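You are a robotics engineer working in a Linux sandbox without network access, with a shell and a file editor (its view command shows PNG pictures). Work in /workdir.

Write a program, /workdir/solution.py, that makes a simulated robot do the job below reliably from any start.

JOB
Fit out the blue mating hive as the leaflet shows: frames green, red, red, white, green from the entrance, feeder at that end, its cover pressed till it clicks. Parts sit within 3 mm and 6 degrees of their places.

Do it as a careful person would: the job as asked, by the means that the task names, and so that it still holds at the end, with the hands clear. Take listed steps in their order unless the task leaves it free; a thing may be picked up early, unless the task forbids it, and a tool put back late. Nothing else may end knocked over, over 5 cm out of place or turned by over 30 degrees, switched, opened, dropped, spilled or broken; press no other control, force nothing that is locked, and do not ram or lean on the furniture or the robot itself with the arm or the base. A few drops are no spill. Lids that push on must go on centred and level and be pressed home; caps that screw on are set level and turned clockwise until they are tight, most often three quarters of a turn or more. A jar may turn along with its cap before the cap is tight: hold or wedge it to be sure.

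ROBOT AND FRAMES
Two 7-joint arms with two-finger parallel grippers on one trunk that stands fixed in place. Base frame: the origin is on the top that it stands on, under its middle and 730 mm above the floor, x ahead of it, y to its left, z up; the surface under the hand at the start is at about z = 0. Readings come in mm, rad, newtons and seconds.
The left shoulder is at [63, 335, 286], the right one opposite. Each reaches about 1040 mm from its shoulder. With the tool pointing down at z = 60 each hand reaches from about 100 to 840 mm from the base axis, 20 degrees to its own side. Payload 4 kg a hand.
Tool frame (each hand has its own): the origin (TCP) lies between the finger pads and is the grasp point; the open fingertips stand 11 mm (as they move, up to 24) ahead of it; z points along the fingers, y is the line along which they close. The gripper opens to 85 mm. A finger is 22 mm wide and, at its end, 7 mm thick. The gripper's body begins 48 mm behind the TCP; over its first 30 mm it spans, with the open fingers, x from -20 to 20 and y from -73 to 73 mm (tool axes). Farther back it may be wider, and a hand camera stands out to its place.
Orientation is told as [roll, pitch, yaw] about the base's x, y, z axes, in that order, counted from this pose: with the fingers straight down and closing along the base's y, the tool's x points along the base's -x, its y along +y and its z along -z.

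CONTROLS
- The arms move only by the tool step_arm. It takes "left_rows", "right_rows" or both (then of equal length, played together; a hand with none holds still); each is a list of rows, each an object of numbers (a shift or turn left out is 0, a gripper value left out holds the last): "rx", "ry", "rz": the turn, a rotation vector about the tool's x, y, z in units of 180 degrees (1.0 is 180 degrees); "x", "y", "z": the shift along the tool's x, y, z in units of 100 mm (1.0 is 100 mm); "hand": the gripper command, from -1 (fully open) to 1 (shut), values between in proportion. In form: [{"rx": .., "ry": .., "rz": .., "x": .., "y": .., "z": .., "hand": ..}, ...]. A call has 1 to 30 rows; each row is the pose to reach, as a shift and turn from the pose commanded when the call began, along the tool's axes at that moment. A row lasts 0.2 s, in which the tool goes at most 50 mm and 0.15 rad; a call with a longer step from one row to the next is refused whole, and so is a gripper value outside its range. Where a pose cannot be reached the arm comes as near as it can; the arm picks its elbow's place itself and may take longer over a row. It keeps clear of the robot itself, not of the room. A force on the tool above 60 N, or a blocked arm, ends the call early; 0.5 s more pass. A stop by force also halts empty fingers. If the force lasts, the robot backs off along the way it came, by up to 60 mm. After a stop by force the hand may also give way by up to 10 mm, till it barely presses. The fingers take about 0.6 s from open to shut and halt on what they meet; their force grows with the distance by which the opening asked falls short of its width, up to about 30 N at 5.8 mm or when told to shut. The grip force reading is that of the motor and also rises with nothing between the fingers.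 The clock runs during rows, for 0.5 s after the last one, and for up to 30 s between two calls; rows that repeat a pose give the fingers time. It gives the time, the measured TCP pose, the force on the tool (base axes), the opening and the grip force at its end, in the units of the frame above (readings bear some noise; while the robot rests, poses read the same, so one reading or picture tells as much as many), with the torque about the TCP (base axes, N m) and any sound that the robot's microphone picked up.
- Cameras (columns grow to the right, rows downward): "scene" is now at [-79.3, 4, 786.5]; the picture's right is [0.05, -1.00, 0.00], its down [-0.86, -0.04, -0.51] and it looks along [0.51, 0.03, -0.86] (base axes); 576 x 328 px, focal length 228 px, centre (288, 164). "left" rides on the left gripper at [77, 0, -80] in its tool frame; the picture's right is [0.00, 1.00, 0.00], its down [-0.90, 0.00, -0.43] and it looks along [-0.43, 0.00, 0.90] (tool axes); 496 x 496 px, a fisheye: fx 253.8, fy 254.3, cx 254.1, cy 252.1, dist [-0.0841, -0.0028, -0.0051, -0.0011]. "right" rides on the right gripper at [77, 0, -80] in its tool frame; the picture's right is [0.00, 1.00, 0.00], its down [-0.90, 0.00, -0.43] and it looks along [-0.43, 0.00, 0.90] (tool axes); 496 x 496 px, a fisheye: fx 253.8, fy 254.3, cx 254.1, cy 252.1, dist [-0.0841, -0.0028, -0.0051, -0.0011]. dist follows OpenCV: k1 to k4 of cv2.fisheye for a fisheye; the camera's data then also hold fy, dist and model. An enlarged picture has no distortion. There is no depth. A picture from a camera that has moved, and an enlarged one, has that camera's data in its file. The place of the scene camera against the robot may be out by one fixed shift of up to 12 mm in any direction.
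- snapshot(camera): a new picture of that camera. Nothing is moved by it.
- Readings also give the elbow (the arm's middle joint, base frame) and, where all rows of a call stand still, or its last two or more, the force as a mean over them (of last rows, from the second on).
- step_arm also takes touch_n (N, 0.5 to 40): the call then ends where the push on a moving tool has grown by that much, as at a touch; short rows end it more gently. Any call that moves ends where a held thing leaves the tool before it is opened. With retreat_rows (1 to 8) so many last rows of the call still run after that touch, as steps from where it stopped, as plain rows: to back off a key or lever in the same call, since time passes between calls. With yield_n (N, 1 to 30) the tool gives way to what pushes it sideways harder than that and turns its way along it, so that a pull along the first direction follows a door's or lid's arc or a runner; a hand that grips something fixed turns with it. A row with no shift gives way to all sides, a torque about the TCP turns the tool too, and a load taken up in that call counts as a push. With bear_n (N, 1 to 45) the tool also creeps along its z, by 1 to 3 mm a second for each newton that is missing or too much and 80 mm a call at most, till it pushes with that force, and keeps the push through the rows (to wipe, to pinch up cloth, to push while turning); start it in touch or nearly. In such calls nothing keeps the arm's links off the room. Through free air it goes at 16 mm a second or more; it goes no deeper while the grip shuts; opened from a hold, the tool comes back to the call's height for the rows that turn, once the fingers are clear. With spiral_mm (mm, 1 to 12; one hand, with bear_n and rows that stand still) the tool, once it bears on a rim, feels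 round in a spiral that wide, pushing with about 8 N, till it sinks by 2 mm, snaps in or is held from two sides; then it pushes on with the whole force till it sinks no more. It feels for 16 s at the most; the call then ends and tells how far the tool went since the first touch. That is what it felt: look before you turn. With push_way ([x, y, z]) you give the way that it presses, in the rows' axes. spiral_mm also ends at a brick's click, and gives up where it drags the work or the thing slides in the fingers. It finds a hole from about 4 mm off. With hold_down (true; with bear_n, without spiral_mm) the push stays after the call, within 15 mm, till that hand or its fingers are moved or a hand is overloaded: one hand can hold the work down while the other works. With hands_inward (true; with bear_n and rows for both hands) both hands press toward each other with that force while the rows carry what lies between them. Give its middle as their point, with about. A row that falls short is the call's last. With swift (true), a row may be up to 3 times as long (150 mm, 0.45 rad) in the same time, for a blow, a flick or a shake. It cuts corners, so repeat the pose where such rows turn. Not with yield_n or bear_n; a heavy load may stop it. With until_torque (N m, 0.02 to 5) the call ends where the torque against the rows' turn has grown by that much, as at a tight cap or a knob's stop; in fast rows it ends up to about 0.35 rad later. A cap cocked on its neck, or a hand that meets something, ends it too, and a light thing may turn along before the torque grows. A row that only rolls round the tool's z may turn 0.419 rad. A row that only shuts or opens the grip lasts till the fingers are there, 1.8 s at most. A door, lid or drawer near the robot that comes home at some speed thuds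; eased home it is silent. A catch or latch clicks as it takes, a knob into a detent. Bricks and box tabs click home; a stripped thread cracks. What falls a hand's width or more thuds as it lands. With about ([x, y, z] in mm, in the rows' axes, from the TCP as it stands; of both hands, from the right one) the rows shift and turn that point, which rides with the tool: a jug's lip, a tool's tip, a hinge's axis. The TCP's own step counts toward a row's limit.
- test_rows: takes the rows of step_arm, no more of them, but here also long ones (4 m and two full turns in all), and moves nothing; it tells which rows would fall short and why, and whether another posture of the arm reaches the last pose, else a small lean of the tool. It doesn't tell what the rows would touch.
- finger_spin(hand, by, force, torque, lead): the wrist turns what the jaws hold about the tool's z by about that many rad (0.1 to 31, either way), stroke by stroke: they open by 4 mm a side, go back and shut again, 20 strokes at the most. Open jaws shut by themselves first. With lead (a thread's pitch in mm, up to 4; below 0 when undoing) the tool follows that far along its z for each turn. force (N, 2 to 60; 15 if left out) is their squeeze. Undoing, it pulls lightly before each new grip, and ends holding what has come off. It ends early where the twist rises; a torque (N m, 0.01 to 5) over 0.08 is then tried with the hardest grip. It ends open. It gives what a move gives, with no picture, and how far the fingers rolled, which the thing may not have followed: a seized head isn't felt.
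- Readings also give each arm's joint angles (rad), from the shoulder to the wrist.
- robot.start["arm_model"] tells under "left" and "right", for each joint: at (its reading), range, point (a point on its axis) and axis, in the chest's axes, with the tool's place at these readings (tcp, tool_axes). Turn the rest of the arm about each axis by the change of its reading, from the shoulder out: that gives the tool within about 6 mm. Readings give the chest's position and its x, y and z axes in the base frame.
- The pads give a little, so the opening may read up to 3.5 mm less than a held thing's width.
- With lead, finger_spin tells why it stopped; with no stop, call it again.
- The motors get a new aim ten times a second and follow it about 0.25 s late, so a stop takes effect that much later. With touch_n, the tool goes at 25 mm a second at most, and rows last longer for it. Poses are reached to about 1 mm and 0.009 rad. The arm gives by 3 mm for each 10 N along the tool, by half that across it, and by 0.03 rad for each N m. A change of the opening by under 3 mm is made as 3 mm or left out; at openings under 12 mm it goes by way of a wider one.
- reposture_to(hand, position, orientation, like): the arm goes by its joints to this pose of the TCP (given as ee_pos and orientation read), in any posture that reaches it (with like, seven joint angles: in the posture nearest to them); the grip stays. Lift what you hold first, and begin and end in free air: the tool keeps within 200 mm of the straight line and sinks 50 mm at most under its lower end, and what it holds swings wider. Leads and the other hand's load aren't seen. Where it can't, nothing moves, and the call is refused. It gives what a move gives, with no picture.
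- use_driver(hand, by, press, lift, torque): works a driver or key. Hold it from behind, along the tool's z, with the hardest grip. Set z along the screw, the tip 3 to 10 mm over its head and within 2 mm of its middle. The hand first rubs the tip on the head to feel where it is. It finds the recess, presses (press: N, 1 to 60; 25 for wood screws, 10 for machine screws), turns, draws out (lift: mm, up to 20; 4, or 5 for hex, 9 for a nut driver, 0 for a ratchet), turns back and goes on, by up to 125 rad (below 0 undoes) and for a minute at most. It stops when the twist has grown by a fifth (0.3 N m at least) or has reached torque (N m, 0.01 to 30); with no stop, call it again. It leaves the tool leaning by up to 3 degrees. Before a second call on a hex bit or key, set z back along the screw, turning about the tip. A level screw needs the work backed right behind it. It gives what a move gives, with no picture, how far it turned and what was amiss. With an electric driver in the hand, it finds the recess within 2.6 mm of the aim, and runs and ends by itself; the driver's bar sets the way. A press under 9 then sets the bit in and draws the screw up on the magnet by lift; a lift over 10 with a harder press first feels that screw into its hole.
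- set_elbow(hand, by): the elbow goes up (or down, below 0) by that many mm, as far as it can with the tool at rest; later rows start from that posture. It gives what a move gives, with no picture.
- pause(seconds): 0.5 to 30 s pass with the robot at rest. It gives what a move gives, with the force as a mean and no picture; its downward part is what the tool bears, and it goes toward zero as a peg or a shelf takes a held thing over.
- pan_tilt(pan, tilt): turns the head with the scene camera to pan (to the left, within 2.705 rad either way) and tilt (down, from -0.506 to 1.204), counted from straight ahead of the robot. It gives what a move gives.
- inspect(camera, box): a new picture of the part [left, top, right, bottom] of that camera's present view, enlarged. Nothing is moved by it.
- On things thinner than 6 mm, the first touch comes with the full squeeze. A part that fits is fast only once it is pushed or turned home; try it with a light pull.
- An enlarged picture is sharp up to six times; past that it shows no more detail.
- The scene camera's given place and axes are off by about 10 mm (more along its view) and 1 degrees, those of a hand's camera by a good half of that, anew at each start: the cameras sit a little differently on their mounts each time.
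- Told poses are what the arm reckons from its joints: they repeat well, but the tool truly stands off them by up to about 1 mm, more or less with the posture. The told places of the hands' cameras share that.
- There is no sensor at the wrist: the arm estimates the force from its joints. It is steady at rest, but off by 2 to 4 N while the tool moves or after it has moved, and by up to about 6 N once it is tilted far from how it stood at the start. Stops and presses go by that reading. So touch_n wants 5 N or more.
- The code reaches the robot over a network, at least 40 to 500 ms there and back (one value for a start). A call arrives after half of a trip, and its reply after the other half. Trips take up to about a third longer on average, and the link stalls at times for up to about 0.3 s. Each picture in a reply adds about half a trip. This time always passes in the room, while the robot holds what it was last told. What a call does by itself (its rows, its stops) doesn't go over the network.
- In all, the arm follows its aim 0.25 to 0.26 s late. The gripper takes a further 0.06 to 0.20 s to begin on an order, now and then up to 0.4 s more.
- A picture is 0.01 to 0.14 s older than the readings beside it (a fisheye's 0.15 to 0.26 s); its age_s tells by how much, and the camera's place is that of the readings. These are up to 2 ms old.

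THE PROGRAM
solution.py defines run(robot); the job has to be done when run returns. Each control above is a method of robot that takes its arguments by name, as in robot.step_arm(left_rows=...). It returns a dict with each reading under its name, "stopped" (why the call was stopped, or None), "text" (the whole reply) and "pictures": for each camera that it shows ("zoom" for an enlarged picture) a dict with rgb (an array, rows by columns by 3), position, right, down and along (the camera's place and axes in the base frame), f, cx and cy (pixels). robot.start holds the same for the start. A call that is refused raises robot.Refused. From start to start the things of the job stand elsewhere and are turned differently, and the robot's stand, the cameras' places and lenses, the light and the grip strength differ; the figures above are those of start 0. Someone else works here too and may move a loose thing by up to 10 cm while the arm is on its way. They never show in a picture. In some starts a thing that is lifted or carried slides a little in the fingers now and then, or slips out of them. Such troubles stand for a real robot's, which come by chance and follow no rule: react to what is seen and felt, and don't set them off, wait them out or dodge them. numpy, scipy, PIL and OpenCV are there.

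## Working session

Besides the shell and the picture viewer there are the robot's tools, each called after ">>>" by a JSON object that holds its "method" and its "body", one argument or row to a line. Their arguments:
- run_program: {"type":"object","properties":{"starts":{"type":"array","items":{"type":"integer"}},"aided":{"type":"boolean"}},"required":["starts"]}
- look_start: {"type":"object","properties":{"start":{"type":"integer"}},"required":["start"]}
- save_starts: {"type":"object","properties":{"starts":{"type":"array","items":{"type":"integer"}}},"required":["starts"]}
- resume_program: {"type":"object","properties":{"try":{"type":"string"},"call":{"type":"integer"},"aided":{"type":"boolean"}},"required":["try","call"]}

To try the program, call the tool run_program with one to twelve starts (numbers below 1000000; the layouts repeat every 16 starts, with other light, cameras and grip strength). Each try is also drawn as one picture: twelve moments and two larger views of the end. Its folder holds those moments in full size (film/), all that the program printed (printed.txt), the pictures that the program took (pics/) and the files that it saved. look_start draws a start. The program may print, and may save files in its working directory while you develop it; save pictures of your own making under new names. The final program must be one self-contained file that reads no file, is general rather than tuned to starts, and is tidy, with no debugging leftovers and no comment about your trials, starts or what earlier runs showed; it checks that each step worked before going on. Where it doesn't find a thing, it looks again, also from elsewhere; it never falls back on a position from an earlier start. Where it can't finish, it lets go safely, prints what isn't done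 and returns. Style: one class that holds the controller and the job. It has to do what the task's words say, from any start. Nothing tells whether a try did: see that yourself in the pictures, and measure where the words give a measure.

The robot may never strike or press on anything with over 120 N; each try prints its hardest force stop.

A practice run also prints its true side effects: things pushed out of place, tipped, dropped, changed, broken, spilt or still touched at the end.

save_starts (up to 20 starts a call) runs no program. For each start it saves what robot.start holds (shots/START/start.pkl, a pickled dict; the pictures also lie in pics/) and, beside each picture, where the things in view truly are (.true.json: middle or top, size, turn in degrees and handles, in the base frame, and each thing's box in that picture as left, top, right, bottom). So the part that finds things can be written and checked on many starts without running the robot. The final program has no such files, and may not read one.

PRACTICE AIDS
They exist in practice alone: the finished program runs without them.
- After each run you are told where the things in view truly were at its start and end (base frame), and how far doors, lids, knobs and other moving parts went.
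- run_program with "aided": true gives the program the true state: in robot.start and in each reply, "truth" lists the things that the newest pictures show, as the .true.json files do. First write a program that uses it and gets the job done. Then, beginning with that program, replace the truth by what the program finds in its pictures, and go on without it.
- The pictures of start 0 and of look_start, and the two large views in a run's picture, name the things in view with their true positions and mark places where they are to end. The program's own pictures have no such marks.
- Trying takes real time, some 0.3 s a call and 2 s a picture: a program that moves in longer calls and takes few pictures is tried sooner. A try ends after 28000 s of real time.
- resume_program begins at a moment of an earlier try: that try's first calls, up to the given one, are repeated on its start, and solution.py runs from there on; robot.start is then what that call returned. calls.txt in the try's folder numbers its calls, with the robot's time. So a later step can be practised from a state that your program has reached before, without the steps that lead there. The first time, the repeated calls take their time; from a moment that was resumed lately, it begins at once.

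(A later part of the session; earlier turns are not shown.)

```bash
            things = self.matches(pictures[0], kind, (0, 24) if kind is HIVE else levels)
            if fallen and len(pictures) > 1:
                things += [body(kind, pose, TUMBLED) for pose in [thing.pose for thing in things]
                           + attitudes(pictures, kind, point, self.scenery())]
                for thing, roam in product(things, (8, 3)):
                    fit(pictures, [[thing]], self.scenery(), roam=roam)
                things = sorted(filter(self.is_new, things), key=lambda thing: -thing.evidence)
            things = [thing for thing in things if thing.support > TRACKED]
            if things:
                yield hand, pictures, things

    def find(self, kind, expected, fallen):
        """Finds a part, and makes sure of it from another side. Returns it with the pictures."""
        for fallen in (False, True)[fallen:]:
            for hand, pictures, things in self.sightings(kind, expected, fallen):
                point = middle(things[0])
                wishes = ((60, 34), (180, 34), (-60, 34)) if fallen else ((90, 22),)
                pictures += self.views(hand, point, kind.focus, wishes)
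                things = [thing for thing in things if length(middle(thing) - point) < 50][:20]
                for thing in things:
                    fit(pictures, [[thing]], self.scenery(), roam=5)
                thing = max(things, key=lambda thing: thing.evidence)
                if thing.support > FOUND:
                    return thing, pictures
        raise RuntimeError(f"the {kind.name} was not found")

    def align(self, pictures, pose, freedom):
        """Fits the hive, and the mount of the one camera that took the pictures, from several guesses."""
        mount, trials = pictures[0].mount, []
        usual = mount.pose
        for depth, flip in product(range(-24, 25, 8), (0, 180)):
            hive, mount.pose = body(HIVE, pose @ turn(z=flip), freedom), usual @ shift(z=depth)
            for roam in (30, 12, 4):
                fit(pictures, [[hive]], roam=roam, mounts=[mount])
            trials.append((hive, mount.pose))
        hive, mount.pose = max(trials, key=lambda trial: trial[0].evidence)
        return hive

    def calibrate(self):
        """Finds the hive and, from several views of it, how the cameras sit on their mounts."""
        mounts = [self.mounts[hand] for hand in HANDS]
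        for first, _, (hive, *_) in self.sightings(HIVE):
            hive.pose[2, 3] = BOARD_THICKNESS
            pictures, freedom = [], (30, 30, 15, 0.02, 0.02, 10)
            for hand in (first, self.other(first)):
                self.park(self.other(hand))
                point = apply(hive.pose, 110 * Z)
                own = (self.views(hand, point, HIVE.focus, ((-120, 22), (0, 34), (120, 22)), EYE_HEIGHT - 20)
                       + self.views(hand, point, HIVE.focus, ((60, 10), (-60, 10)), EYE_HEIGHT + 70))
                if own:
                    hive = self.align(own, hive.pose, freedom)
                    pictures += own
            for roam in (4, 0):
                fit(pictures, [[hive]], roam=roam, mounts=mounts)
            if hive.support > SURE:
                self.hive = body(HIVE, hive.pose, STANDING)
                self.align(self.overviews, hive.pose, SEATED)
                return
            for mount in mounts:
                mount.pose = MOUNT
        raise RuntimeError("the hive was not found")

    def take_stock(self):
        """Notes the parts that the head sees clearly, and their holders."""
        for kind, _, _ in STEPS:
            matches = [thing for picture in self.overviews for thing in self.matches(picture, kind)]
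            thing = max(matches, key=lambda thing: thing.merit, default=None)
            if thing is not None and thing.support > SURE:
                self.stock.append(thing)
                self.holders.append((kind.holder, thing.pose))

    def refind_hive(self, pictures):
        """Looks for the hive afresh in pictures that don't show it where it was."""
        best = body(HIVE, self.hive.pose, STANDING)
        for x, y, yaw in product(range(-100, 101, 50), range(-100, 101, 50), (0, 12, -12)):
            guess = body(HIVE, self.hive.pose @ shift(x, y) @ turn(z=yaw), STANDING)
            fit(pictures, [[guess]], roam=36)
            best = max(best, guess, key=lambda thing: thing.support)
        if best.support > TRACKED:
            self.hive.pose = best.pose

    def watch(self, hand, thing, focus):
        """Measures a part that is held or set down against the hive, with both hands' cameras."""
        point = (middle(thing) + focus) / 2
        radius = thing.part.focus + length(point - focus) / 2
        pictures = [self.picture(camera, point, radius) for camera in (hand, self.other(hand))]
        hive, expected = self.hive.pose, thing.pose
        fit(pictures, [self.assembly(), [thing]], roam=6)
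        if self.hive.support < TRACKED:
            self.hive.pose = hive
            self.refind_hive(pictures)
            thing.pose = expected
            fit(pictures, [self.assembly(), [thing]], roam=6)
        best = thing.support, thing.pose
        for lean in (0, 7, -7, 15, -15, 25, -25):
            if best[0] < SURE:
                thing.pose = expected @ thing.pivot @ turn(y=lean) @ inverse(thing.pivot)
                fit(pictures, [[thing]], solids_of(self.assembly()), roam=18)
                if thing.support > best[0] + 0.1:
                    best = thing.support, thing.pose
        thing.pose = best[1]
        fit(pictures, [self.assembly(), [thing]], roam=0)
        return thing.support > TRACKED and self.hive.support > TRACKED

    # Planning. A hold is the tool's pose in the frame of a part.

    def summit(self):
        """The height at which a part's foot passes over the hive and all that is on it."""
        return 25 + max(apply(world(thing), thing.part.shape.edges[:, :3])[:, 2].max() for thing in self.assembly())

    def grasps(self, hand, thing, grip):
        """The holds by which a hand can come at a part as it lies, the best first, with the arm's joints."""
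        points = skin(hand_shape(grip.width + 2 * grip.room))
        obstacles = self.scenery() + solids_of([thing])
        floor = min(self.floor(), apply(thing.pose, thing.part.shape.edges[:, :3])[:, 2].min()) - 1.5
        options = [(awkward + slant(thing.pose @ hold), hold) for awkward, hold in holds_for(thing.part, grip)
                   if slant(thing.pose @ hold) < STEEPEST]
        for _, hold in sorted(options, key=lambda option: round(option[0])):
            tool = thing.pose @ hold
            hover = tool @ shift(z=-HOVER)
            if apply(tool, points)[:, 2].min() > floor and not any(
                    inside(obstacles, apply(pose, points)).any() for pose in (tool, hover)):
                joints = self.follow(hand, (self.stage(hand, hover), hover, tool))
                if joints is not None:
                    yield hold, joints

    def seatings(self, kind, hold, goal, pose):
        """The twins of a goal, nearest to a pose first, at which the hand has room."""
        points = apply(hold, skin(hand_shape(kind.pinches[0].width)))
        for seated in sorted((goal @ turn(z=twin) for twin in kind.twins),
                             key=lambda seated: length(between(pose, seated)[3:])):
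            if not inside(solids_of(self.assembly()), apply(shift(z=kind.short) @ seated, points)).any():
                yield seated

    def low_way(self, thing, hold, seated, back):
        """The lowest level way for a part over what lies between it and its seat: its two ends.
        It rises to the first end with so many mm toward the seat."""
        kind = thing.part
        points = np.vstack([skin(kind.shape, 8), apply(hold, skin(hand_shape(kind.pinches[0].width), 15))])
        obstacles = self.scenery() + [(HIVE_BULK, self.hive.pose)]
        toward = unit((place(seated) - place(thing.pose)) * (1, 1, 0))
        for height in np.arange(seated[2, 3] + kind.near + 12, FREE_HEIGHT, 10):
            up = shift(*back * toward + Z * max(height - thing.pose[2, 3], 30)) @ thing.pose
            over = shift(z=height - seated[2, 3]) @ seated @ shift(y=kind.standoff)
            if not any(inside(obstacles, apply(shift(z=-SAG) @ blend(up, over, share), points), 4).any()
                       for share in np.linspace(1, 0, 25)):
                break
        return up, over

    def plan_carry(self, hand, thing, goal):
        """A way for one hand to take a part to its goal, or None."""
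        grip = thing.part.pinches[0]
        for hold, joints in self.grasps(hand, thing, grip):
            for seated in self.seatings(thing.part, hold, goal, thing.pose):
                if self.joints_for(hand, seated @ hold) is None:
                    continue
                for back in (0, 45, 90):
                    up, over = self.low_way(thing, hold, seated, back)
                    way = [up, blend(up, over, 1 / 3), blend(up, over, 2 / 3), over, seated]
                    if self.follow(hand, [pose @ hold for pose in way], joints) is not None:
                        return Record(hand=hand, grip=grip, hold=hold, up=up, over=over, relay=None)
        return None

    def plan_relay(self, hand, thing, goal):
        """A way for one hand to pick a fallen part up and hold it out, and for the other to take
        it over by its usual pinch and bring it to its goal, or None."""
        kind, other = thing.part, self.other(hand)
        usual, takeovers = kind.pinches[0], []
        for _, hold in sorted(holds_for(kind, usual), key=lambda option: option[0]):
            for seated in self.seatings(kind, hold, goal, goal):
                over = shift(z=self.summit() - seated[2, 3]) @ seated @ shift(y=kind.standoff)
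                if self.follow(other, (self.stage(other, over @ hold), over @ hold, seated @ hold)) is not None:
                    takeovers.append((hold, over))
                    break
        taking = hand_shape(usual.width + 2 * usual.room)
        up = shift(z=HOVER + kind.sunk + 20) @ thing.pose
        for grip in kind.pinches[1:]:
            giving = skin(hand_shape(grip.width + grip.room), 3)
            for (first, _), (second, over) in product(self.grasps(hand, thing, grip), takeovers):
                if inside([(taking, second)], apply(first, giving), 1).any():
                    continue
                for meeting in meetings(first, second, np.sign(self.shoulder(hand)[1])):
                    if (self.follow(hand, (meeting @ first, meeting @ first @ shift(z=-100))) is not None and
                            self.follow(other, (meeting @ second @ shift(z=-150), meeting @ second)) is not None):
                        relay = Record(hand=other, grip=usual, hold=second, meeting=meeting)
                        return Record(hand=hand, grip=grip, hold=first, up=up, over=over, relay=relay)
        return None

    def plan(self, thing, goal):
        nearer = self.hand_for(middle(thing))
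        for planner, hand in product((self.plan_carry, self.plan_relay), (nearer, self.other(nearer))):
            plan = planner(hand, thing, goal)
            if plan is not None:
                return plan
        raise RuntimeError(f"the {thing.part.name} lies where no hand can take it")

    # The job

    def side(self, hand):
        """The way along the hive's x, 1 or -1, to the side on which a hand works."""
        return np.sign((self.shoulder(hand) - self.shoulder(self.other(hand))) @ self.hive.pose[:3, 0])

    def post(self, hand):
        """Sends an idle hand to where it watches the hive from its own side."""
        point = apply(self.hive.pose, (0, 20, 130))
        view = self.first_reachable(hand, (
            view_pose(point, bearing(self.hive.pose[:, 1]) + self.side(hand) * angle, 52, 370)
            for angle in (125, 110, 90, 70, 50)))
        if view is None:
            self.park(hand)
        else:
            self.travel(hand, view)
        self.grip(hand, OPEN)

    def make_way(self, hand, point):
        """Keeps the other hand from where this one is going to work."""
        idle = self.other(hand)
        if self.hive is None or apply(inverse(self.hive.pose), point)[0] * self.side(idle) > 45:
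            self.park(idle)
        else:
            self.post(idle)

    def take(self, thing, plan, pictures, screens):
        """Comes at a part along the fingers, looks again from near, and grips it. Tells if it has it."""
        hand, grip, hold, kind, seen = plan.hand, plan.grip, plan.hold, thing.part, thing.pose
        self.grip(hand, grip.width + 2 * grip.room)
        if self.feel(hand, thing.pose @ hold @ shift(z=-HOVER)) > 4.5:
            return False
        close = self.picture(hand, middle(thing), 0.7 * kind.focus)
        fit([close], [[thing]], screens, roam=5)
        if thing.support < TRACKED or length(middle(thing) - apply(seen, kind.mark.centre)) > 6:
            thing.pose = seen
            return False
        fit(pictures + [close], [[thing]], screens, roam=3)
        self.move(hand, thing.pose @ hold @ shift(z=-24))
        if self.feel(hand, thing.pose @ hold) < 4.5:
            self.grip(hand, 0)
        if self.holds(hand, grip):
            thing.grip = inverse(self.tool(hand)) @ thing.pose
            return True
        self.grip(hand, grip.width + 2 * grip.room)
        self.move(hand, thing.pose @ hold @ shift(z=-HOVER))
        return False

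    def hand_over(self, thing, plan):
        """Passes a part from the hand that picked it up to the other. Tells if that has it."""
        giver, relay = plan.hand, plan.relay
        self.park(relay.hand)
        self.travel(giver, relay.meeting @ plan.hold)
        for _ in range(3):
            if not self.holds(giver, plan.grip):
                break
            thing.pose, thing.freedom, thing.sunk = self.tool(giver) @ thing.grip, TUMBLED, -1
            self.travel(relay.hand, thing.pose @ relay.hold @ shift(z=-150))
            pictures = [self.picture(hand, middle(thing), thing.part.focus) for hand in HANDS]
            for roam in (12, 4):
                fit(pictures, [[thing]], roam=roam)
            if thing.support > TRACKED and self.take(thing, relay, pictures, ()):
                self.grip(giver, plan.grip.width + plan.grip.room)
                self.move(giver, self.aims[giver] @ shift(z=-100), speed=STEADY / 2)
                self.park(giver)
                self.travel(relay.hand, self.stage(relay.hand, plan.over @ relay.hold))
                return True
            self.move(relay.hand, thing.pose @ relay.hold @ shift(z=-150))
        self.park(relay.hand)
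        return False

    def measure_grip(self, hand, thing, goal):
        """Looks how a part sits in the hand, and where the hive is. Tells if both were seen."""
        kind, tool = thing.part, self.tool(hand)
        thing.pose, thing.sunk = tool @ thing.grip, -1
        thing.pivot = inverse(thing.grip) @ shift(z=finger_lead(kind.pinches[0].width) - PINCH_DEPTH)
        thing.freedom = (6, 0.7, 6, min(kind.sway, 0.5), kind.sway, 0.5)
        seen = self.holds(hand, kind.pinches[0]) and self.watch(hand, thing, apply(goal, kind.mark.centre))
        if seen:
            thing.grip = inverse(tool) @ thing.pose
        return seen

    def aim_for(self, hand, thing, goal):
        """The tool's pose that brings a held part to a goal."""
        return nearest_twin(thing.part, goal, self.tool(hand) @ thing.grip) @ inverse(thing.grip)

    def line_up(self, hand, thing, taker, offset, play):
        """Brings a held part to a pose in its taker's frame, by sight. Tells if it is there."""
        for _ in range(4):
            if not self.measure_grip(hand, thing, world(taker) @ offset):
                return False
            aim = self.aim_for(hand, thing, world(taker) @ offset)
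            correction = misfit(thing.part, self.aims[hand] @ thing.grip, aim @ thing.grip)
            self.rise(hand, max(place(aim @ thing.grip)[2] - place(thing.pose)[2] - 3, 0))
            self.move(hand, aim, speed=2 * GENTLE)
            if correction < play:
                return True
        return False

    def insert(self, hand, thing, taker, seat, over):
        """Lowers a held part from a pose over its seat into it. Tells if it is there and may be let go."""
        kind = thing.part
        clear = shift(0, kind.standoff, over[2, 3] - (world(taker) @ seat)[2, 3]) @ seat
        near = shift(z=kind.near) @ seat

        def height(above=seat):
            return (inverse(world(taker) @ above) @ self.tool(hand) @ thing.grip)[2, 3]

        def aim(offset):
            return self.aim_for(hand, thing, world(taker) @ offset)

        def home():
            return -5 < height() < kind.short and self.holds(hand, kind.pinches[0])

        lined_up = False
        self.move(hand, over @ inverse(thing.grip))
        for _ in range(ATTEMPTS):
            if not self.holds(hand, kind.pinches[0]):
                return False
            if lined_up:
                self.rise(hand, -height(near), 2 * GENTLE)
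            else:
                self.rise(hand, max(-height(clear), 0))
                self.move(hand, aim(clear))
                self.post(self.other(hand))
                if not self.line_up(hand, thing, taker, clear, 4.0):
                    continue
                if self.lower(hand, height(near) - kind.standoff) > 3:
                    continue
                self.move(hand, aim(shift(z=kind.standoff) @ near), aim(near), speed=2 * GENTLE)
            lined_up = self.line_up(hand, thing, taker, near, 1.0)
            if not lined_up:
                continue
            self.lower(hand, height() + 5, CREEP)
            if not home() and self.measure_grip(hand, thing, world(taker) @ seat) and height() >= kind.short:
                self.press(hand, 10, spiral_mm=3)
                self.measure_grip(hand, thing, world(taker) @ seat)
            if home():
                return True
        return False

    def close_cover(self, hand):
        """Presses the cover that the hand holds on the feeder till it clicks."""
        clicked = any(self.press(hand, force, 3.0) for force in (30, 45, 45))
        self.press(hand, 4, 2.0)
        return clicked

    def let_go(self, hand, grip):
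        self.move(hand, self.tool(hand))
        self.grip(hand, grip.width + grip.room)
        self.rise(hand, 25, STEADY / 2)
        self.rise(hand, 45)

    def put_back(self, hand, thing, grip, origin):
        """Sets a held part down again where it came from."""
        depth = HOVER + thing.part.sunk + 10
        above = shift(z=depth) @ origin @ inverse(thing.grip)
        self.travel(hand, self.stage(hand, above))
        if self.feel(hand, above) < 4.5:
            self.lower(hand, depth + 3)
        self.let_go(hand, grip)

    def confirm(self, hand, thing, taker, seat):
        """Looks whether a part that was let go sits in its seat, and if so counts it to the hive."""
        kind = thing.part
        goal = inverse(self.hive.pose) @ nearest_twin(kind, world(taker) @ seat, thing.pose)
        sway = min(kind.sway, 1.0)
        rider = body(kind, goal, (4, 4, 6, sway, sway, 4), self.hive)
        self.grip(hand, OPEN)
        if not self.watch(hand, rider, middle(rider)):
            return False
        goal = nearest_twin(kind, inverse(self.hive.pose) @ world(taker) @ seat, rider.pose)
        half = shift(z=kind.mark.centre[2] / 2)
        error = between(goal @ half, rider.pose @ half)
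        if length(error[:3]) > 2.8 or length(error[3:]) > 5:
            return False
        error = between(goal @ rider.pivot, rider.pose @ rider.pivot)
        rider.pose, rider.freedom = goal @ shift(*error[:2]) @ turn(z=error[5]), SEATED
        self.fitted.append(rider)
        return True

    def bring(self, thing, plan, taker, seat):
        """Brings a part that was just gripped into its seat. Tells if it sits there. If it doesn't,
        the part has been put back or has fallen, and its pose tells about where."""
        kind, origin, holder = thing.part, thing.pose, plan
        try:
            self.rise(plan.hand, min(HOVER, plan.up[2, 3] - origin[2, 3]), STEADY / 2)
            self.move(plan.hand, plan.up @ inverse(thing.grip))
            if plan.relay is not None and self.hand_over(thing, plan):
                holder = plan.relay
            hand, grip = holder.hand, holder.grip
            if grip is kind.pinches[0] and self.insert(hand, thing, taker, seat, plan.over):
                clicked = kind is not COVER or self.close_cover(hand)
                thing.pose = self.tool(hand) @ thing.grip
                self.let_go(hand, grip)
                return clicked and self.confirm(hand, thing, taker, seat)
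            thing.pose = self.last_held @ thing.grip
            return False
        finally:
            if self.holds(holder.hand, holder.grip):
                thing.pose = origin if holder is plan else shift(*place(origin)) @ levelled(plan.over)
                self.put_back(holder.hand, thing, holder.grip, thing.pose)

    def fit_part(self, kind, taker, seat):
        """Does one step of the leaflet."""
        stored = next((thing for thing in self.stock if thing.part is kind), None)
        self.stock = [thing for thing in self.stock if thing is not stored]
        expected, fallen = stored and middle(stored), False
        for _ in range(ATTEMPTS):
            thing, pictures = self.find(kind, expected, fallen)
            if not fallen and thing.sunk > 0:
                self.holders.append((kind.holder, thing.pose))
            plan = self.plan(thing, world(taker) @ seat)
            self.make_way(plan.hand, middle(thing))
            self.travel(plan.hand, self.stage(plan.hand, thing.pose @ plan.hold @ shift(z=-HOVER)))
            if self.take(thing, plan, pictures, self.scenery()):
                if self.bring(thing, plan, taker, seat):
                    return
                fallen = True
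            expected = middle(thing)
        raise RuntimeError(f"the {kind.name} would not go into its place")

    def work(self):
        try:
            for hand in HANDS:
                self.rise(hand, max(EYE_HEIGHT - self.aims[hand][2, 3], 0), BRISK)
            self.survey()
            self.calibrate()
            self.take_stock()
            for kind, taker, seat in STEPS:
                self.fit_part(kind, next(thing for thing in self.assembly() if thing.part is taker), seat)
            print("The hive is fitted out.")
        except (RuntimeError, self.robot.Refused) as trouble:
            missing = ", ".join(kind.name for kind, _, _ in STEPS[len(self.fitted):])
            print(f"Stopped, as {trouble}. Not fitted: {missing}.")
        for hand in HANDS:
            self.park(hand)


def run(robot):
    HiveFitter(robot).work()
'''
open(C,'w').write(head+'    # Seeing\n\n'+pic+rest)
sub(C,'''FOUND, TRACKED = 0.6, 0.5
''','''SAG = 12.0
STEEPEST = 50.0
SURE, FOUND, TRACKED = 0.78, 0.68, 0.5
''')
sub(C,'''class HiveFitter:''','''def slant(tool):
    """How far the fingers point from straight down."""
    return np.degrees(np.arccos(np.clip(-tool[2, 2], -1, 1)))


def holds_for(kind, grip):
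    """All the tool's poses in a part's frame that make a pinch, each with how awkward it is."""
    depth = shift(z=PINCH_DEPTH - finger_lead(grip.width))
    for lean, twin, flip in product(grip.leans, kind.twins, (0, 180)):
        hold = turn(z=twin) @ grip.at @ turn(y=lean) @ turn(z=flip) @ DOWN @ depth
        yield abs(lean) * (grip is kind.pinches[0]), hold


def meetings(first, second, side):
    """Poses of a part in front of the robot at which the first hold comes from that side (1 is the
    left) and the second from the other, both from as high as they can."""
    one, other = -first[:3, 2], -second[:3, 2]
    across = unit(one - other) * side
    upward = unit(one + other + 0.01 * np.cross(across, first[:3, 1]))
    facing = np.eye(4)
    facing[:3, :3] = np.cross(across, upward), across, upward
    for pitch, yaw, ahead in product((0, -25, 25), (0, 20, -20), (430, 520)):
        yield shift(ahead, 0, FREE_HEIGHT + 30) @ turn(z=yaw) @ turn(y=pitch) @ facing @ shift(*-place(second))


class HiveFitter:''')
sub(C,'''        self.fitted = []
''','''        self.fitted, self.stock, self.holders = [], [], []
        self.last_held = None
''')
method('call','''
    def call(self, control, **arguments):
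        holding = [hand for hand in HANDS if self.opening(hand) > 5 and self.state[hand + "_grasp_force"] > 5]
        reply = getattr(self.robot, control)(**arguments)
        self.state.update(reply)
        for hand in holding:
            self.last_held = self.tool(hand)
        return reply

    @staticmethod
    def other(hand):
        return HANDS[hand == "left"]

    def opening(self, hand):
        return self.state[hand + "_grip_width"]
''')
method('holds','''
    def holds(self, hand, grip):
        return abs(self.opening(hand) - grip.width) < 4.5 and self.state[hand + "_grasp_force"] > 5
''')
method('lower','''
    def feel(self, hand, goal, speed=GENTLE):
        """Goes straight to a pose, or till it touches something. Tells how far it stays from it."""
        left = length(place(goal) - place(self.aims[hand]))
        for _ in range(3):
            self.move(hand, goal, speed=speed, touch_n=TOUCH)
            before, left = left, length(place(goal) - place(self.tool(hand)))
            if left < 12 or before - left < 2:
                break
        return left

    def lower(self, hand, depth, speed=GENTLE):
        return self.feel(hand, shift(z=-depth) @ self.aims[hand], speed)
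''')
sub(C,'''        if abs(self.state[hand + "_grip_width"] - opening) > 1:''','''        if abs(self.opening(hand) - opening) > 1:''')
sub(C,'''"""Takes an empty hand through''','''"""Takes a hand through''')
sub(C,'''            self.rise(hand, FREE_HEIGHT - self.aims[hand][2, 3], BRISK)
''','''            self.move(hand, self.stage(hand, self.aims[hand]), speed=BRISK)
''')
sub(C,'''    # Seeing
''','''    def follow(self, hand, poses, joints=None):
        """The joint angles after the arm has gone through the poses in one sweep, or None."""
        for pose in poses:
            joints = self.joints_for(hand, pose, joints)
            if joints is None:
                break
        return joints

    def stage(self, hand, tool):
        """A pose in free air over one of the tool, nearer to the shoulder if it is out of reach."""
        high = shift(z=max(FREE_HEIGHT - tool[2, 3], 0)) @ tool
        inward = unit((self.shoulder(hand) - place(tool)) * (1, 1, 0))
        nearer = self.first_reachable(hand, (shift(*pull * inward) @ high for pull in (0, 40, 80, 120)))
        return high if nearer is None else nearer

    # Seeing
''')
sub(A,'''def apply(pose''','''def blend(start, end, share):
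    return start @ twist(between(start, end) * share)


def apply(pose''')
function('tilt','',A)
function('levelled','''
def levelled(pose):
    """The part of a pose that is a turn about z."""
    return turn(z=bearing(pose[:, 0]))
''',A)
E
python3 /tmp/new_c.py && ./build.sh clean && python3 -m pyflakes solution.py 2>&1 | head; sed -n 95,175p src/c_robot.py
```

```text
1381 solution.py
python3.13: No module named pyflakes

    def opening(self, hand):
        return self.state[hand + "_grip_width"]

    def tool(self, hand):
        pose = shift(*self.state[hand + "_ee_pos"])
        pose[:3, :3] = Rotation.from_euler("xyz", self.state[hand + "_orientation"]).as_matrix()
        return pose @ DOWN

    def holds(self, hand, grip):
        return abs(self.opening(hand) - grip.width) < 4.5 and self.state[hand + "_grasp_force"] > 5

    def move(self, hand, *goals, speed=STEADY, **options):
        """Goes through the goals on straight lines. Tells if it got to the last one."""
        poses = [self.aims[hand]]
        for goal in goals:
            start, way = poses[-1], between(poses[-1], goal)
            count = int(max(length(way[:3]) / (0.2 * speed), length(way[3:]) / 7)) + 1
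            poses += [start @ twist(way * (row + 1) / count) for row in range(count)]
        for first in range(1, len(poses), 30):
            start, batch = self.aims[hand], poses[first:first + 30]
            rows = [step_row(between(start, pose)) for pose in batch]
            stopped = self.call("step_arm", **{hand + "_rows": rows}, **options)["stopped"]
            miss = between(self.tool(hand), batch[-1])
            if stopped or length(miss[:3]) > (8 if "touch_n" in options else 3) or length(miss[3:]) > 3:
                self.aims[hand] = self.tool(hand)
                return False
            self.aims[hand] = batch[-1] @ twist(miss * (0 if "touch_n" in options else -0.3))
        return True

    def feel(self, hand, goal, speed=GENTLE):
        """Goes straight to a pose, or till it touches something. Tells how far it stays from it."""
        left = length(place(goal) - place(self.aims[hand]))
        for _ in range(3):
            self.move(hand, goal, speed=speed, touch_n=TOUCH)
            before, left = left, length(place(goal) - place(self.tool(hand)))
            if left < 12 or before - left < 2:
                break
        return left

    def lower(self, hand, depth, speed=GENTLE):
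        return self.feel(hand, shift(z=-depth) @ self.aims[hand], speed)

    def rise(self, hand, height, speed=STEADY):
        return self.move(hand, shift(z=height) @ self.aims[hand], speed=speed)

    def grip(self, hand, opening):
        if abs(self.opening(hand) - opening) > 1:
            if self.call("step_arm", **{hand + "_rows": [{"hand": 1 - 2 * opening / OPEN}]})["stopped"]:
                self.aims[hand] = self.tool(hand)

    def press(self, hand, force, seconds=0.2, **options):
        """Bears straight down on what lies under the hand. Tells if something clicked."""
        way = [float(value) for value in -self.aims[hand][2, :3]]
        reply = self.call("step_arm", **{hand + "_rows": [{}] * round(seconds / 0.2)}, bear_n=force,
                          push_way=way, **options)
        self.aims[hand] = self.tool(hand)
        heard = " ".join(line for line in reply["text"].splitlines() if line.startswith("heard"))
        return "snap" in heard or "click" in heard

    def travel(self, hand, goal):
        """Takes a hand through free air to a pose, in the arm's natural posture."""
        way = between(self.aims[hand], goal)
        if length(way[:3]) < 20 and length(way[3:]) < 5:
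            return
        if self.aims[hand][2, 3] < FREE_HEIGHT - 45:
            self.move(hand, self.stage(hand, self.aims[hand]), speed=BRISK)
        joints = self.joints_for(hand, goal)
        try:
            reply = self.call("reposture_to", hand=hand, position=place(goal).tolist(),
                              orientation=Rotation.from_matrix((goal @ DOWN)[:3, :3]).as_euler("xyz").tolist(),
                              **({} if joints is None else {"like": joints.tolist()}))
            self.aims[hand] = self.tool(hand) if reply["stopped"] else goal
        except self.robot.Refused:
            self.move(hand, goal, speed=BRISK)

    def park(self, hand):
        outward = np.sign(self.shoulder(hand)[1])
        self.travel(hand, shift(*self.shoulder(hand) + (330, 60 * outward, 120)) @ turn(z=180) @ DOWN)

    # Kinematics
```

```bash
cd /workdir && cat build.sh && wc -l src/* && cat src/a_head.py
```

```text
#!/bin/sh
cd /workdir
if [ "$1" = clean ]; then cat src/a_head.py src/b_sight.py src/c_robot.py > solution.py; else cat src/a_head.py src/b_sight.py src/c_robot.py src/z_dev.py > solution.py; fi
python3 -c "import ast;ast.parse(open('/workdir/solution.py').read())" && wc -l solution.py
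  338 src/a_head.py
  249 src/b_sight.py
  794 src/c_robot.py
   95 src/z_dev.py
 1476 total
"""Fits out the mating hive: gate, frames, crown board, queen cage, feeder, bee guard, cover, roof.

Things are spotted by the colour and outline of their tops, and then measured by fitting their
edges to pictures from the hand cameras, which are first calibrated on the hive. One hand carries
a part while the other watches, so the part is lined up by sight before it is lowered by touch.

Lengths are in mm and angles in degrees. A pose is a 4 x 4 matrix. A thing's own frame has its
origin under its middle and z up; the hive's y points to its entrance.
"""
from itertools import combinations, product
from types import SimpleNamespace as Record

import cv2
import numpy as np
from scipy.ndimage import gaussian_filter, map_coordinates
from scipy.spatial.transform import Rotation

X, Y, Z = EYE = np.eye(3)


# Poses

def shift(x=0.0, y=0.0, z=0.0):
    pose = np.eye(4)
    pose[:3, 3] = x, y, z
    return pose


def turn(x=0.0, y=0.0, z=0.0):
    pose = np.eye(4)
    pose[:3, :3] = Rotation.from_rotvec([x, y, z], degrees=True).as_matrix()
    return pose


def twist(step):
    return shift(*step[:3]) @ turn(*step[3:])


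def inverse(pose):
    return np.linalg.inv(pose)


def between(start, end):
    """The shift and turn that lead from one pose to another, in the axes of the first."""
    way = inverse(start) @ end
    return np.r_[way[:3, 3], Rotation.from_matrix(way[:3, :3]).as_rotvec(degrees=True)]


def blend(start, end, share):
    return start @ twist(between(start, end) * share)


def apply(pose, points):
    return np.asarray(points, float) @ pose[:3, :3].T + pose[:3, 3]


def place(pose):
    return pose[:3, 3].copy()


def bearing(vector):
    return np.degrees(np.arctan2(vector[1], vector[0]))


def levelled(pose):
    """The part of a pose that is a turn about z."""
    return turn(z=bearing(pose[:, 0]))


def length(vectors):
    return np.linalg.norm(vectors, axis=-1)


def unit(vectors):
    return vectors / (length(vectors)[..., None] + 1e-12)


# Shapes: points on edges, to be sought in pictures, and solids, which hide what is behind them.
# An edge point has a direction, the normals of its two faces, a radius of rounding, a flag that
# tells if it shows between two visible faces, and weights on log RGB by which its thing stands out.

BLUE, WOOD, RED, GREEN = (-1, 0, 1), (1, 0, -1), (1, -1, 0), (-0.5, 1, -0.5)
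YELLOW, ORANGE, WHITE, PLAIN = (0, 1, -1), (1, -0.5, -0.5), (0, 0, 1), (0, 0, 0)
TOP, FOOT, POSTS = "x-+ x++ y-+ y++ ", "x-- x+- y-- y+- ", "z-- z-+ z+- z++ "


def shape(*pieces, edges=None, boxes=(), tubes=()):
    return Record(
        edges=np.vstack([np.empty((0, 17)) if edges is None else edges] + [p.edges for p in pieces]),
        boxes=list(boxes) + [box for p in pieces for box in p.boxes],
        tubes=list(tubes) + [tube for p in pieces for tube in p.tubes])


def edge(points, direction, face, other_face, colour, rounding=0.0, crease=True):
    columns = points, direction, face, other_face, [rounding], [crease], colour
    return shape(edges=np.hstack(
        [np.broadcast_to(column, (len(points), np.shape(column)[-1])) for column in columns]))


def block(x, y, z, colour=PLAIN, edges="", rounding=0.0, crease=True):
    """A box. The edge 'x+-' runs along x, on the high side in y and the low side in z."""
    low, high = np.sort([x, y, z], axis=1).T.astype(float)
    pieces = []
    for name in edges.split():
        axis = "xyz".index(name[0])
        faces = np.delete(EYE, axis, 0) * [[1 if sign == "+" else -1] for sign in name[1:]]
        size = high - low - 2 * rounding
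        count = int(np.clip(size[axis] / 4, 7, 20))
        along = np.outer((np.arange(count) + 0.5) / count - 0.5, EYE[axis])
        points = (low + high) / 2 + size * (faces.sum(0) / 2 + along)
        pieces.append(edge(points, EYE[axis], *faces, colour, rounding, crease))
    inset = 0.05 + 0.3 * rounding
    return shape(*pieces, boxes=[(low + inset, high - inset)])


def circle(radius, z, colour=PLAIN, face=(1, 0), other_face=(0, 1), y=0.0, crease=True):
    """A round edge; the normals of its faces are given as (outward, upward)."""
    angles = np.linspace(0, 2 * np.pi, int(np.clip(2 * radius, 24, 64)), endpoint=False)
    out = np.stack([np.cos(angles), np.sin(angles), 0 * angles], 1)
    faces = [unit(out * outward + Z * upward) for outward, upward in (face, other_face)]
    return edge(out * radius + (0, y, z), np.cross(Z, out), *faces, colour, crease=crease)


def cylinder(radius, foot, top, colour=PLAIN, bevel=0.0, bore=0.0):
    axis = np.outer(np.linspace(foot + 1, top - bevel - 1, int(np.clip((top - foot) / 3, 1, 10))), Z)
    pieces = [edge(axis, Z, a * X, b * Y, colour, radius, False) for a in (-1, 1) for b in (-1, 1)]
    pieces.append(circle(radius, foot, colour, other_face=(0, -1)))
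    if bevel:
        pieces.append(circle(radius, top - bevel, colour, other_face=(1, 1), crease=False))
    pieces.append(circle(radius - bevel, top, colour, face=(1, bevel and 1)))
    if bore:
        pieces.append(circle(bore, top, colour, face=(-1, 0)))
    return shape(*pieces, tubes=[(radius, bore, foot, top - bevel / 2)])


def hive_shape():
    pieces = [block((-77, 77), (-99.5, 130.4), (0, 10), WOOD, "x++ y-+ y++", 1.5, False)]
    for side, out, inward in ((-1, "-", "+"), (1, "+", "-")):
        posts = f"y{out}+ z{out}- z{out}+"
        pieces += [
            block((side * 73, side * 77), (-99.5, 99.5), (10, 133), BLUE, posts, crease=False),
            block((-77, 77), (side * 95.5, side * 99.5), (10, 133), BLUE, f"x{out}+", crease=False),
            block((side * 76, side * 89), (-91, 91), (94, 104), WOOD, f"y{out}+ y{out}-", 1.5, False),
            block((side * 25.5, side * 33), (99.5, 108.2), (10, 50), WOOD,
                  f"y{out}+ x++ z{out}+ z{out}-", 1),
            block((side * 18.8, side * 25.5), (104.7, 108.2), (10, 50), WOOD,
                  f"y{inward}+ x++ z{inward}+ z{inward}-", 1)]
    return shape(*pieces)


def frame_shape(colour):
    return shape(block((-72, 72), (-9, 9), (90, 100), colour, TOP + FOOT + POSTS, 1),
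                 block((52, 58), (-9, 9), (0, 90), PLAIN, "z+- z++", 0.5),
                 block((-58, -52), (-9, 9), (0, 90), PLAIN, "z-- z-+", 0.5),
                 block((-52, 52), (-7, 7), (0, 90)))


def finger_lead(opening):
    """How far the fingertips stand ahead of the TCP."""
    return np.sqrt(57.2 ** 2 - (opening / 2 - 5.7) ** 2) - 32.8


def gripper_shape(opening, margin=0.0):
    tip, pad = finger_lead(opening), opening / 2
    pieces = [block((-21, 21), (-70, 70), (-80, -55))]
    for side in (-1, 1):
        pieces += [block((-11, 11), (side * pad, side * (pad + 7.5)), (tip - 38, tip)),
                   block((-11.5, 11.5), (side * (pad + 3), side * (pad + 15)), (-55, tip - 13)),
                   block((-20, 20), (side * min(pad, 15), side * (pad / 2 + 51)), (-55, tip - 44))]
    return shape(boxes=[(low - margin, high + margin) for piece in pieces for low, high in piece.boxes],
                 tubes=[(46, 0, -300, -72)])


def hand_shape(opening):
    """The gripper with its cameras and the wrist."""
    return shape(gripper_shape(opening), block((-66, 100), (-19, 19), (-118, -73)), tubes=[(85, 0, -200, -165)])


def outline(form, eye):
    """The edge points of a shape as seen from the eye, which is given in the shape's frame."""
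    middle, direction, face, other_face, rounding, crease, colour = np.split(
        form.edges, [3, 6, 9, 12, 13, 14], axis=1)
    sight = unit(eye - middle)
    facing = ((face * sight).sum(1) > 0).astype(int) + ((other_face * sight).sum(1) > 0)
    ridge = unit(face + other_face)
    side = unit(np.cross(direction, sight))
    side *= np.where((side * ridge).sum(1) < 0, -1, 1)[:, None]
    normal = np.where(facing[:, None] == 2, ridge, side)
    shows = (facing == 1) | ((facing == 2) & (crease[:, 0] > 0))
    points = middle + normal * rounding
    return points[shows], direction[shows], normal[shows], (colour * (facing[:, None] == 1))[shows]


def hidden(form, points, eye):
    """Which points a shape's solids hide from the eye; both are given in the shape's frame."""
    way = eye - points
    way = np.where(abs(way) < 1e-9, 1e-9, way)
    result = np.zeros(len(points), bool)
    for low, high in form.boxes:
        ends = np.sort([(low - points) / way, (high - points) / way], axis=0)
        result |= np.maximum(ends[0].max(1), 0) < np.minimum(ends[1].min(1), 1)
    for radius, bore, foot, top in form.tubes:
        ends = np.sort([(z - points[:, 2]) / way[:, 2] for z in (foot + 0.3, top - 0.3)], axis=0)
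        enter, leave = np.maximum(ends[0], 0), np.minimum(ends[1], 1)
        nearest = -(points * way)[:, :2].sum(1) / (way * way)[:, :2].sum(1)
        inner, first, last = (length((points + way * share[:, None])[:, :2])
                              for share in (np.clip(nearest, enter, leave), enter, leave))
        result |= (enter < leave) & (inner < radius - 0.3) & (np.maximum(first, last) > bore + 0.1)
    return result


def skin(form, spacing=5.0):
    """Points all over a shape's solids."""
    def ticks(low, high):
        return np.linspace(low, high, int((high - low) / spacing) + 2)

    points = [circle(radius, z).edges[:, :3] for radius, _, foot, top in form.tubes for z in ticks(foot, top)]
    for low, high in form.boxes:
        grid = np.stack(np.meshgrid(*map(ticks, low, high)), -1).reshape(-1, 3)
        points.append(grid[((grid == low) | (grid == high)).any(1)])
    return np.vstack(points)


def inside(solids, points, margin=0.5):
    """Which points lie in any of the shapes, each given with its pose, or within a margin of them."""
    result = np.zeros(len(points), bool)
    for form, pose in solids:
        x, y, z = apply(inverse(pose), points).T.copy()
        for low, high in form.boxes:
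            centre, half = (low + high) / 2, (high - low) / 2 + margin
            result |= (abs(x - centre[0]) < half[0]) & (abs(y - centre[1]) < half[1]) & (abs(z - centre[2]) < half[2])
        for radius, bore, foot, top in form.tubes:
            out = np.hypot(x, y)
            result |= (out > bore - margin) & (out < radius + margin) & (z > foot - margin) & (z < top + margin)
    return result


# The kit

def mark(colour, height, size, corner=0.0, wall=np.inf, y=0.0):
    """The top face by which a thing is spotted: a rounded rectangle, or a ring along its border."""
    return Record(colour=colour, centre=(0, y, height), size=size, corner=corner, wall=wall)


def pinch(width, at, leans, room=7.0):
    """A way to grip a part. at: a pose between the pads, with y across them and z toward the hand.
    leans: of the hand about that y. room: for each finger as it comes in."""
    return Record(width=width, at=at, leans=leans, room=room)


def fan(widest, step=15):
    return tuple(range(-widest, widest + 1, step))


def part(name, form, top_mark, *pinches, **more):
    """pinches: the first is the one to fit it with; the others serve to pick it up when it has fallen.
    rest, sunk: height of its foot where it is stored, and how much of it the holder there hides.
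    twins: turns about z that leave it the same.
    sway: how readily a picture is believed that shows it tilted. focus: the reach of a picture of it.
    near: height over its seat at which it is about to engage. short: at which the way down may end.
    standoff: how far it keeps from its seat along y till then."""
    usual = dict(rest=0, sunk=-1, holder=shape(), twins=(0,), sway=8, focus=80, short=2.0, standoff=0)
    return Record(name=name, shape=form, mark=top_mark, pinches=pinches, **{**usual, **more})


def frame(name, colour, key):
    rack = shape(*(block((side * 59, side * 69), (-28, 28), (-7, 100)) for side in (-1, 1)))
    return part(f"{name} frame", frame_shape(key), mark(colour, 100, (144, 18)),
                pinch(18, shift(z=97), fan(40, 10), room=3.5),
                pinch(10, shift(71, 0, 95) @ turn(x=90), fan(180, 30)),
                rest=7, sunk=89, holder=rack, twins=(0, 180), near=23, short=5.5, focus=125)


BOARD_THICKNESS = 12.0
ROUND = tuple(range(0, 360, 30))
CROSSWISE = turn(z=-90)
HANDLE_BROWN = (110, 45, 32)
HIVE = part("hive", hive_shape(), mark((50, 100, 140), 133, (154, 199), wall=5), focus=150)
HIVE_BULK = block((-77, 77), (-99.5, 99.5), (0, 133))
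GATE = part("entrance gate",
            shape(block((-25, 25), (0, 4), (0, 90), YELLOW, TOP + FOOT + POSTS),
                  block((-7, 7), (1, 29), (70, 88), YELLOW, "x++ x+- y-+ y++ y-- y+- z-+ z++", 1.5)),
            mark((215, 170, 35), 88, (14, 29), y=14.5),
            pinch(14, shift(0, 29.3, 79) @ CROSSWISE, (0, 8, 13, 16, 18, -10, -20, -30, -40, -50)),
            pinch(50, shift(0, 2, 38) @ CROSSWISE, range(60, 181, 15)),
            pinch(50, shift(0, 6.5, 38) @ CROSSWISE, range(-180, -59, 15)),
            sunk=45, holder=block((-30, 30), (-7, 11), (0, 45)), near=45, short=7.0, standoff=8, focus=100)
GREEN_FRAME = frame("green", (70, 150, 70), GREEN)
RED_FRAME = frame("red", (210, 60, 50), RED)
WHITE_FRAME = frame("white", (240, 240, 235), WHITE)
CROWN = part("crown board",
             shape(block((-72, 72), (-94.5, 94.5), (0, 7), WOOD, TOP + FOOT),
                   circle(12.8, 7, face=(-1, 0), y=47), circle(7.6, 7, face=(-1, 0), y=-52.5),
                   block((-45, 45), (-20, -8), (7, 25), RED, TOP + POSTS, 1.5)),
             mark(HANDLE_BROWN, 25, (90, 12), y=-14),
             pinch(12, shift(0, -14, 16), fan(40, 10)), near=12, focus=135)
CAGE = part("queen cage", shape(cylinder(11, 50, 64, ORANGE, bevel=2), cylinder(6.5, 0, 50, ORANGE)),
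            mark((235, 120, 45), 64, (22, 22), 11),
            pinch(22, shift(z=57.7) @ CROSSWISE, fan(12, 6)),
            pinch(13, shift(z=22), range(60, 181, 15)),
            rest=3, sunk=49.5, holder=shape(tubes=[(11, 7, -3, 47)]), twins=ROUND, sway=1, near=55)
FEEDER = part("feeder",
              shape(cylinder(40, 6, 37, bore=37), circle(6, 26), shape(tubes=[(9, 0, 0, 25), (40, 0, 6, 9)])),
              mark((235, 232, 225), 37, (80, 80), 40, wall=3),
              pinch(18, shift(z=17) @ CROSSWISE, fan(12, 6)),
              rest=4, twins=ROUND, near=11, focus=95)
GUARD = part("bee guard",
             shape(cylinder(14, 0, 25, BLUE, bevel=1), circle(11, 0, face=(-1, 0), other_face=(0, -1))),
             mark((130, 180, 205), 25, (28, 28), 14),
             pinch(28, shift(z=12) @ CROSSWISE, fan(12, 6)),
             pinch(28, shift(z=8), range(75, 181, 15)),
             twins=ROUND, sway=0.2, near=22, focus=70)
COVER = part("feeder cover", shape(cylinder(41, 3, 6, GREEN), cylinder(12, 6, 19, bevel=2)),
             mark((70, 150, 70), 6, (82, 82), 41),
             pinch(24, shift(z=13.5) @ CROSSWISE, (0,)), twins=ROUND, near=9, short=3.5)
ROOF = part("roof",
            shape(block((-86, 86), (-108.5, 108.5), (82, 83), PLAIN, TOP),
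                  block((-85, 85), (-107.5, 107.5), (0, 82), PLAIN, FOOT + POSTS),
                  block((-10, 10), (-60, 60), (83, 104), RED, TOP + POSTS, 2)),
            mark(HANDLE_BROWN, 104, (20, 120)),
            pinch(20, shift(z=91.5) @ CROSSWISE, fan(20, 10)), twins=(0, 180), near=30, focus=170)

# The leaflet's steps: a part, the thing that takes it, and its seat in that thing's frame.
STEPS = [
    (GATE, HIVE, shift(0, 100.1, 10)),
    (GREEN_FRAME, HIVE, shift(0, 70, 25)),
    (RED_FRAME, HIVE, shift(0, 35, 25)),
    (RED_FRAME, HIVE, shift(0, 0, 25)),
    (WHITE_FRAME, HIVE, shift(0, -35, 25)),
    (GREEN_FRAME, HIVE, shift(0, -70, 25)),
    (CROWN, HIVE, shift(0, 0, 126)),
    (CAGE, CROWN, shift(0, -52.5, -43)),
    (FEEDER, CROWN, shift(0, 47, 1)),
    (GUARD, FEEDER, shift(0, 0, 9)),
    (COVER, FEEDER, shift(0, 0, 35)),
    (ROOF, HIVE, shift(0, 0, 108)),
]
```

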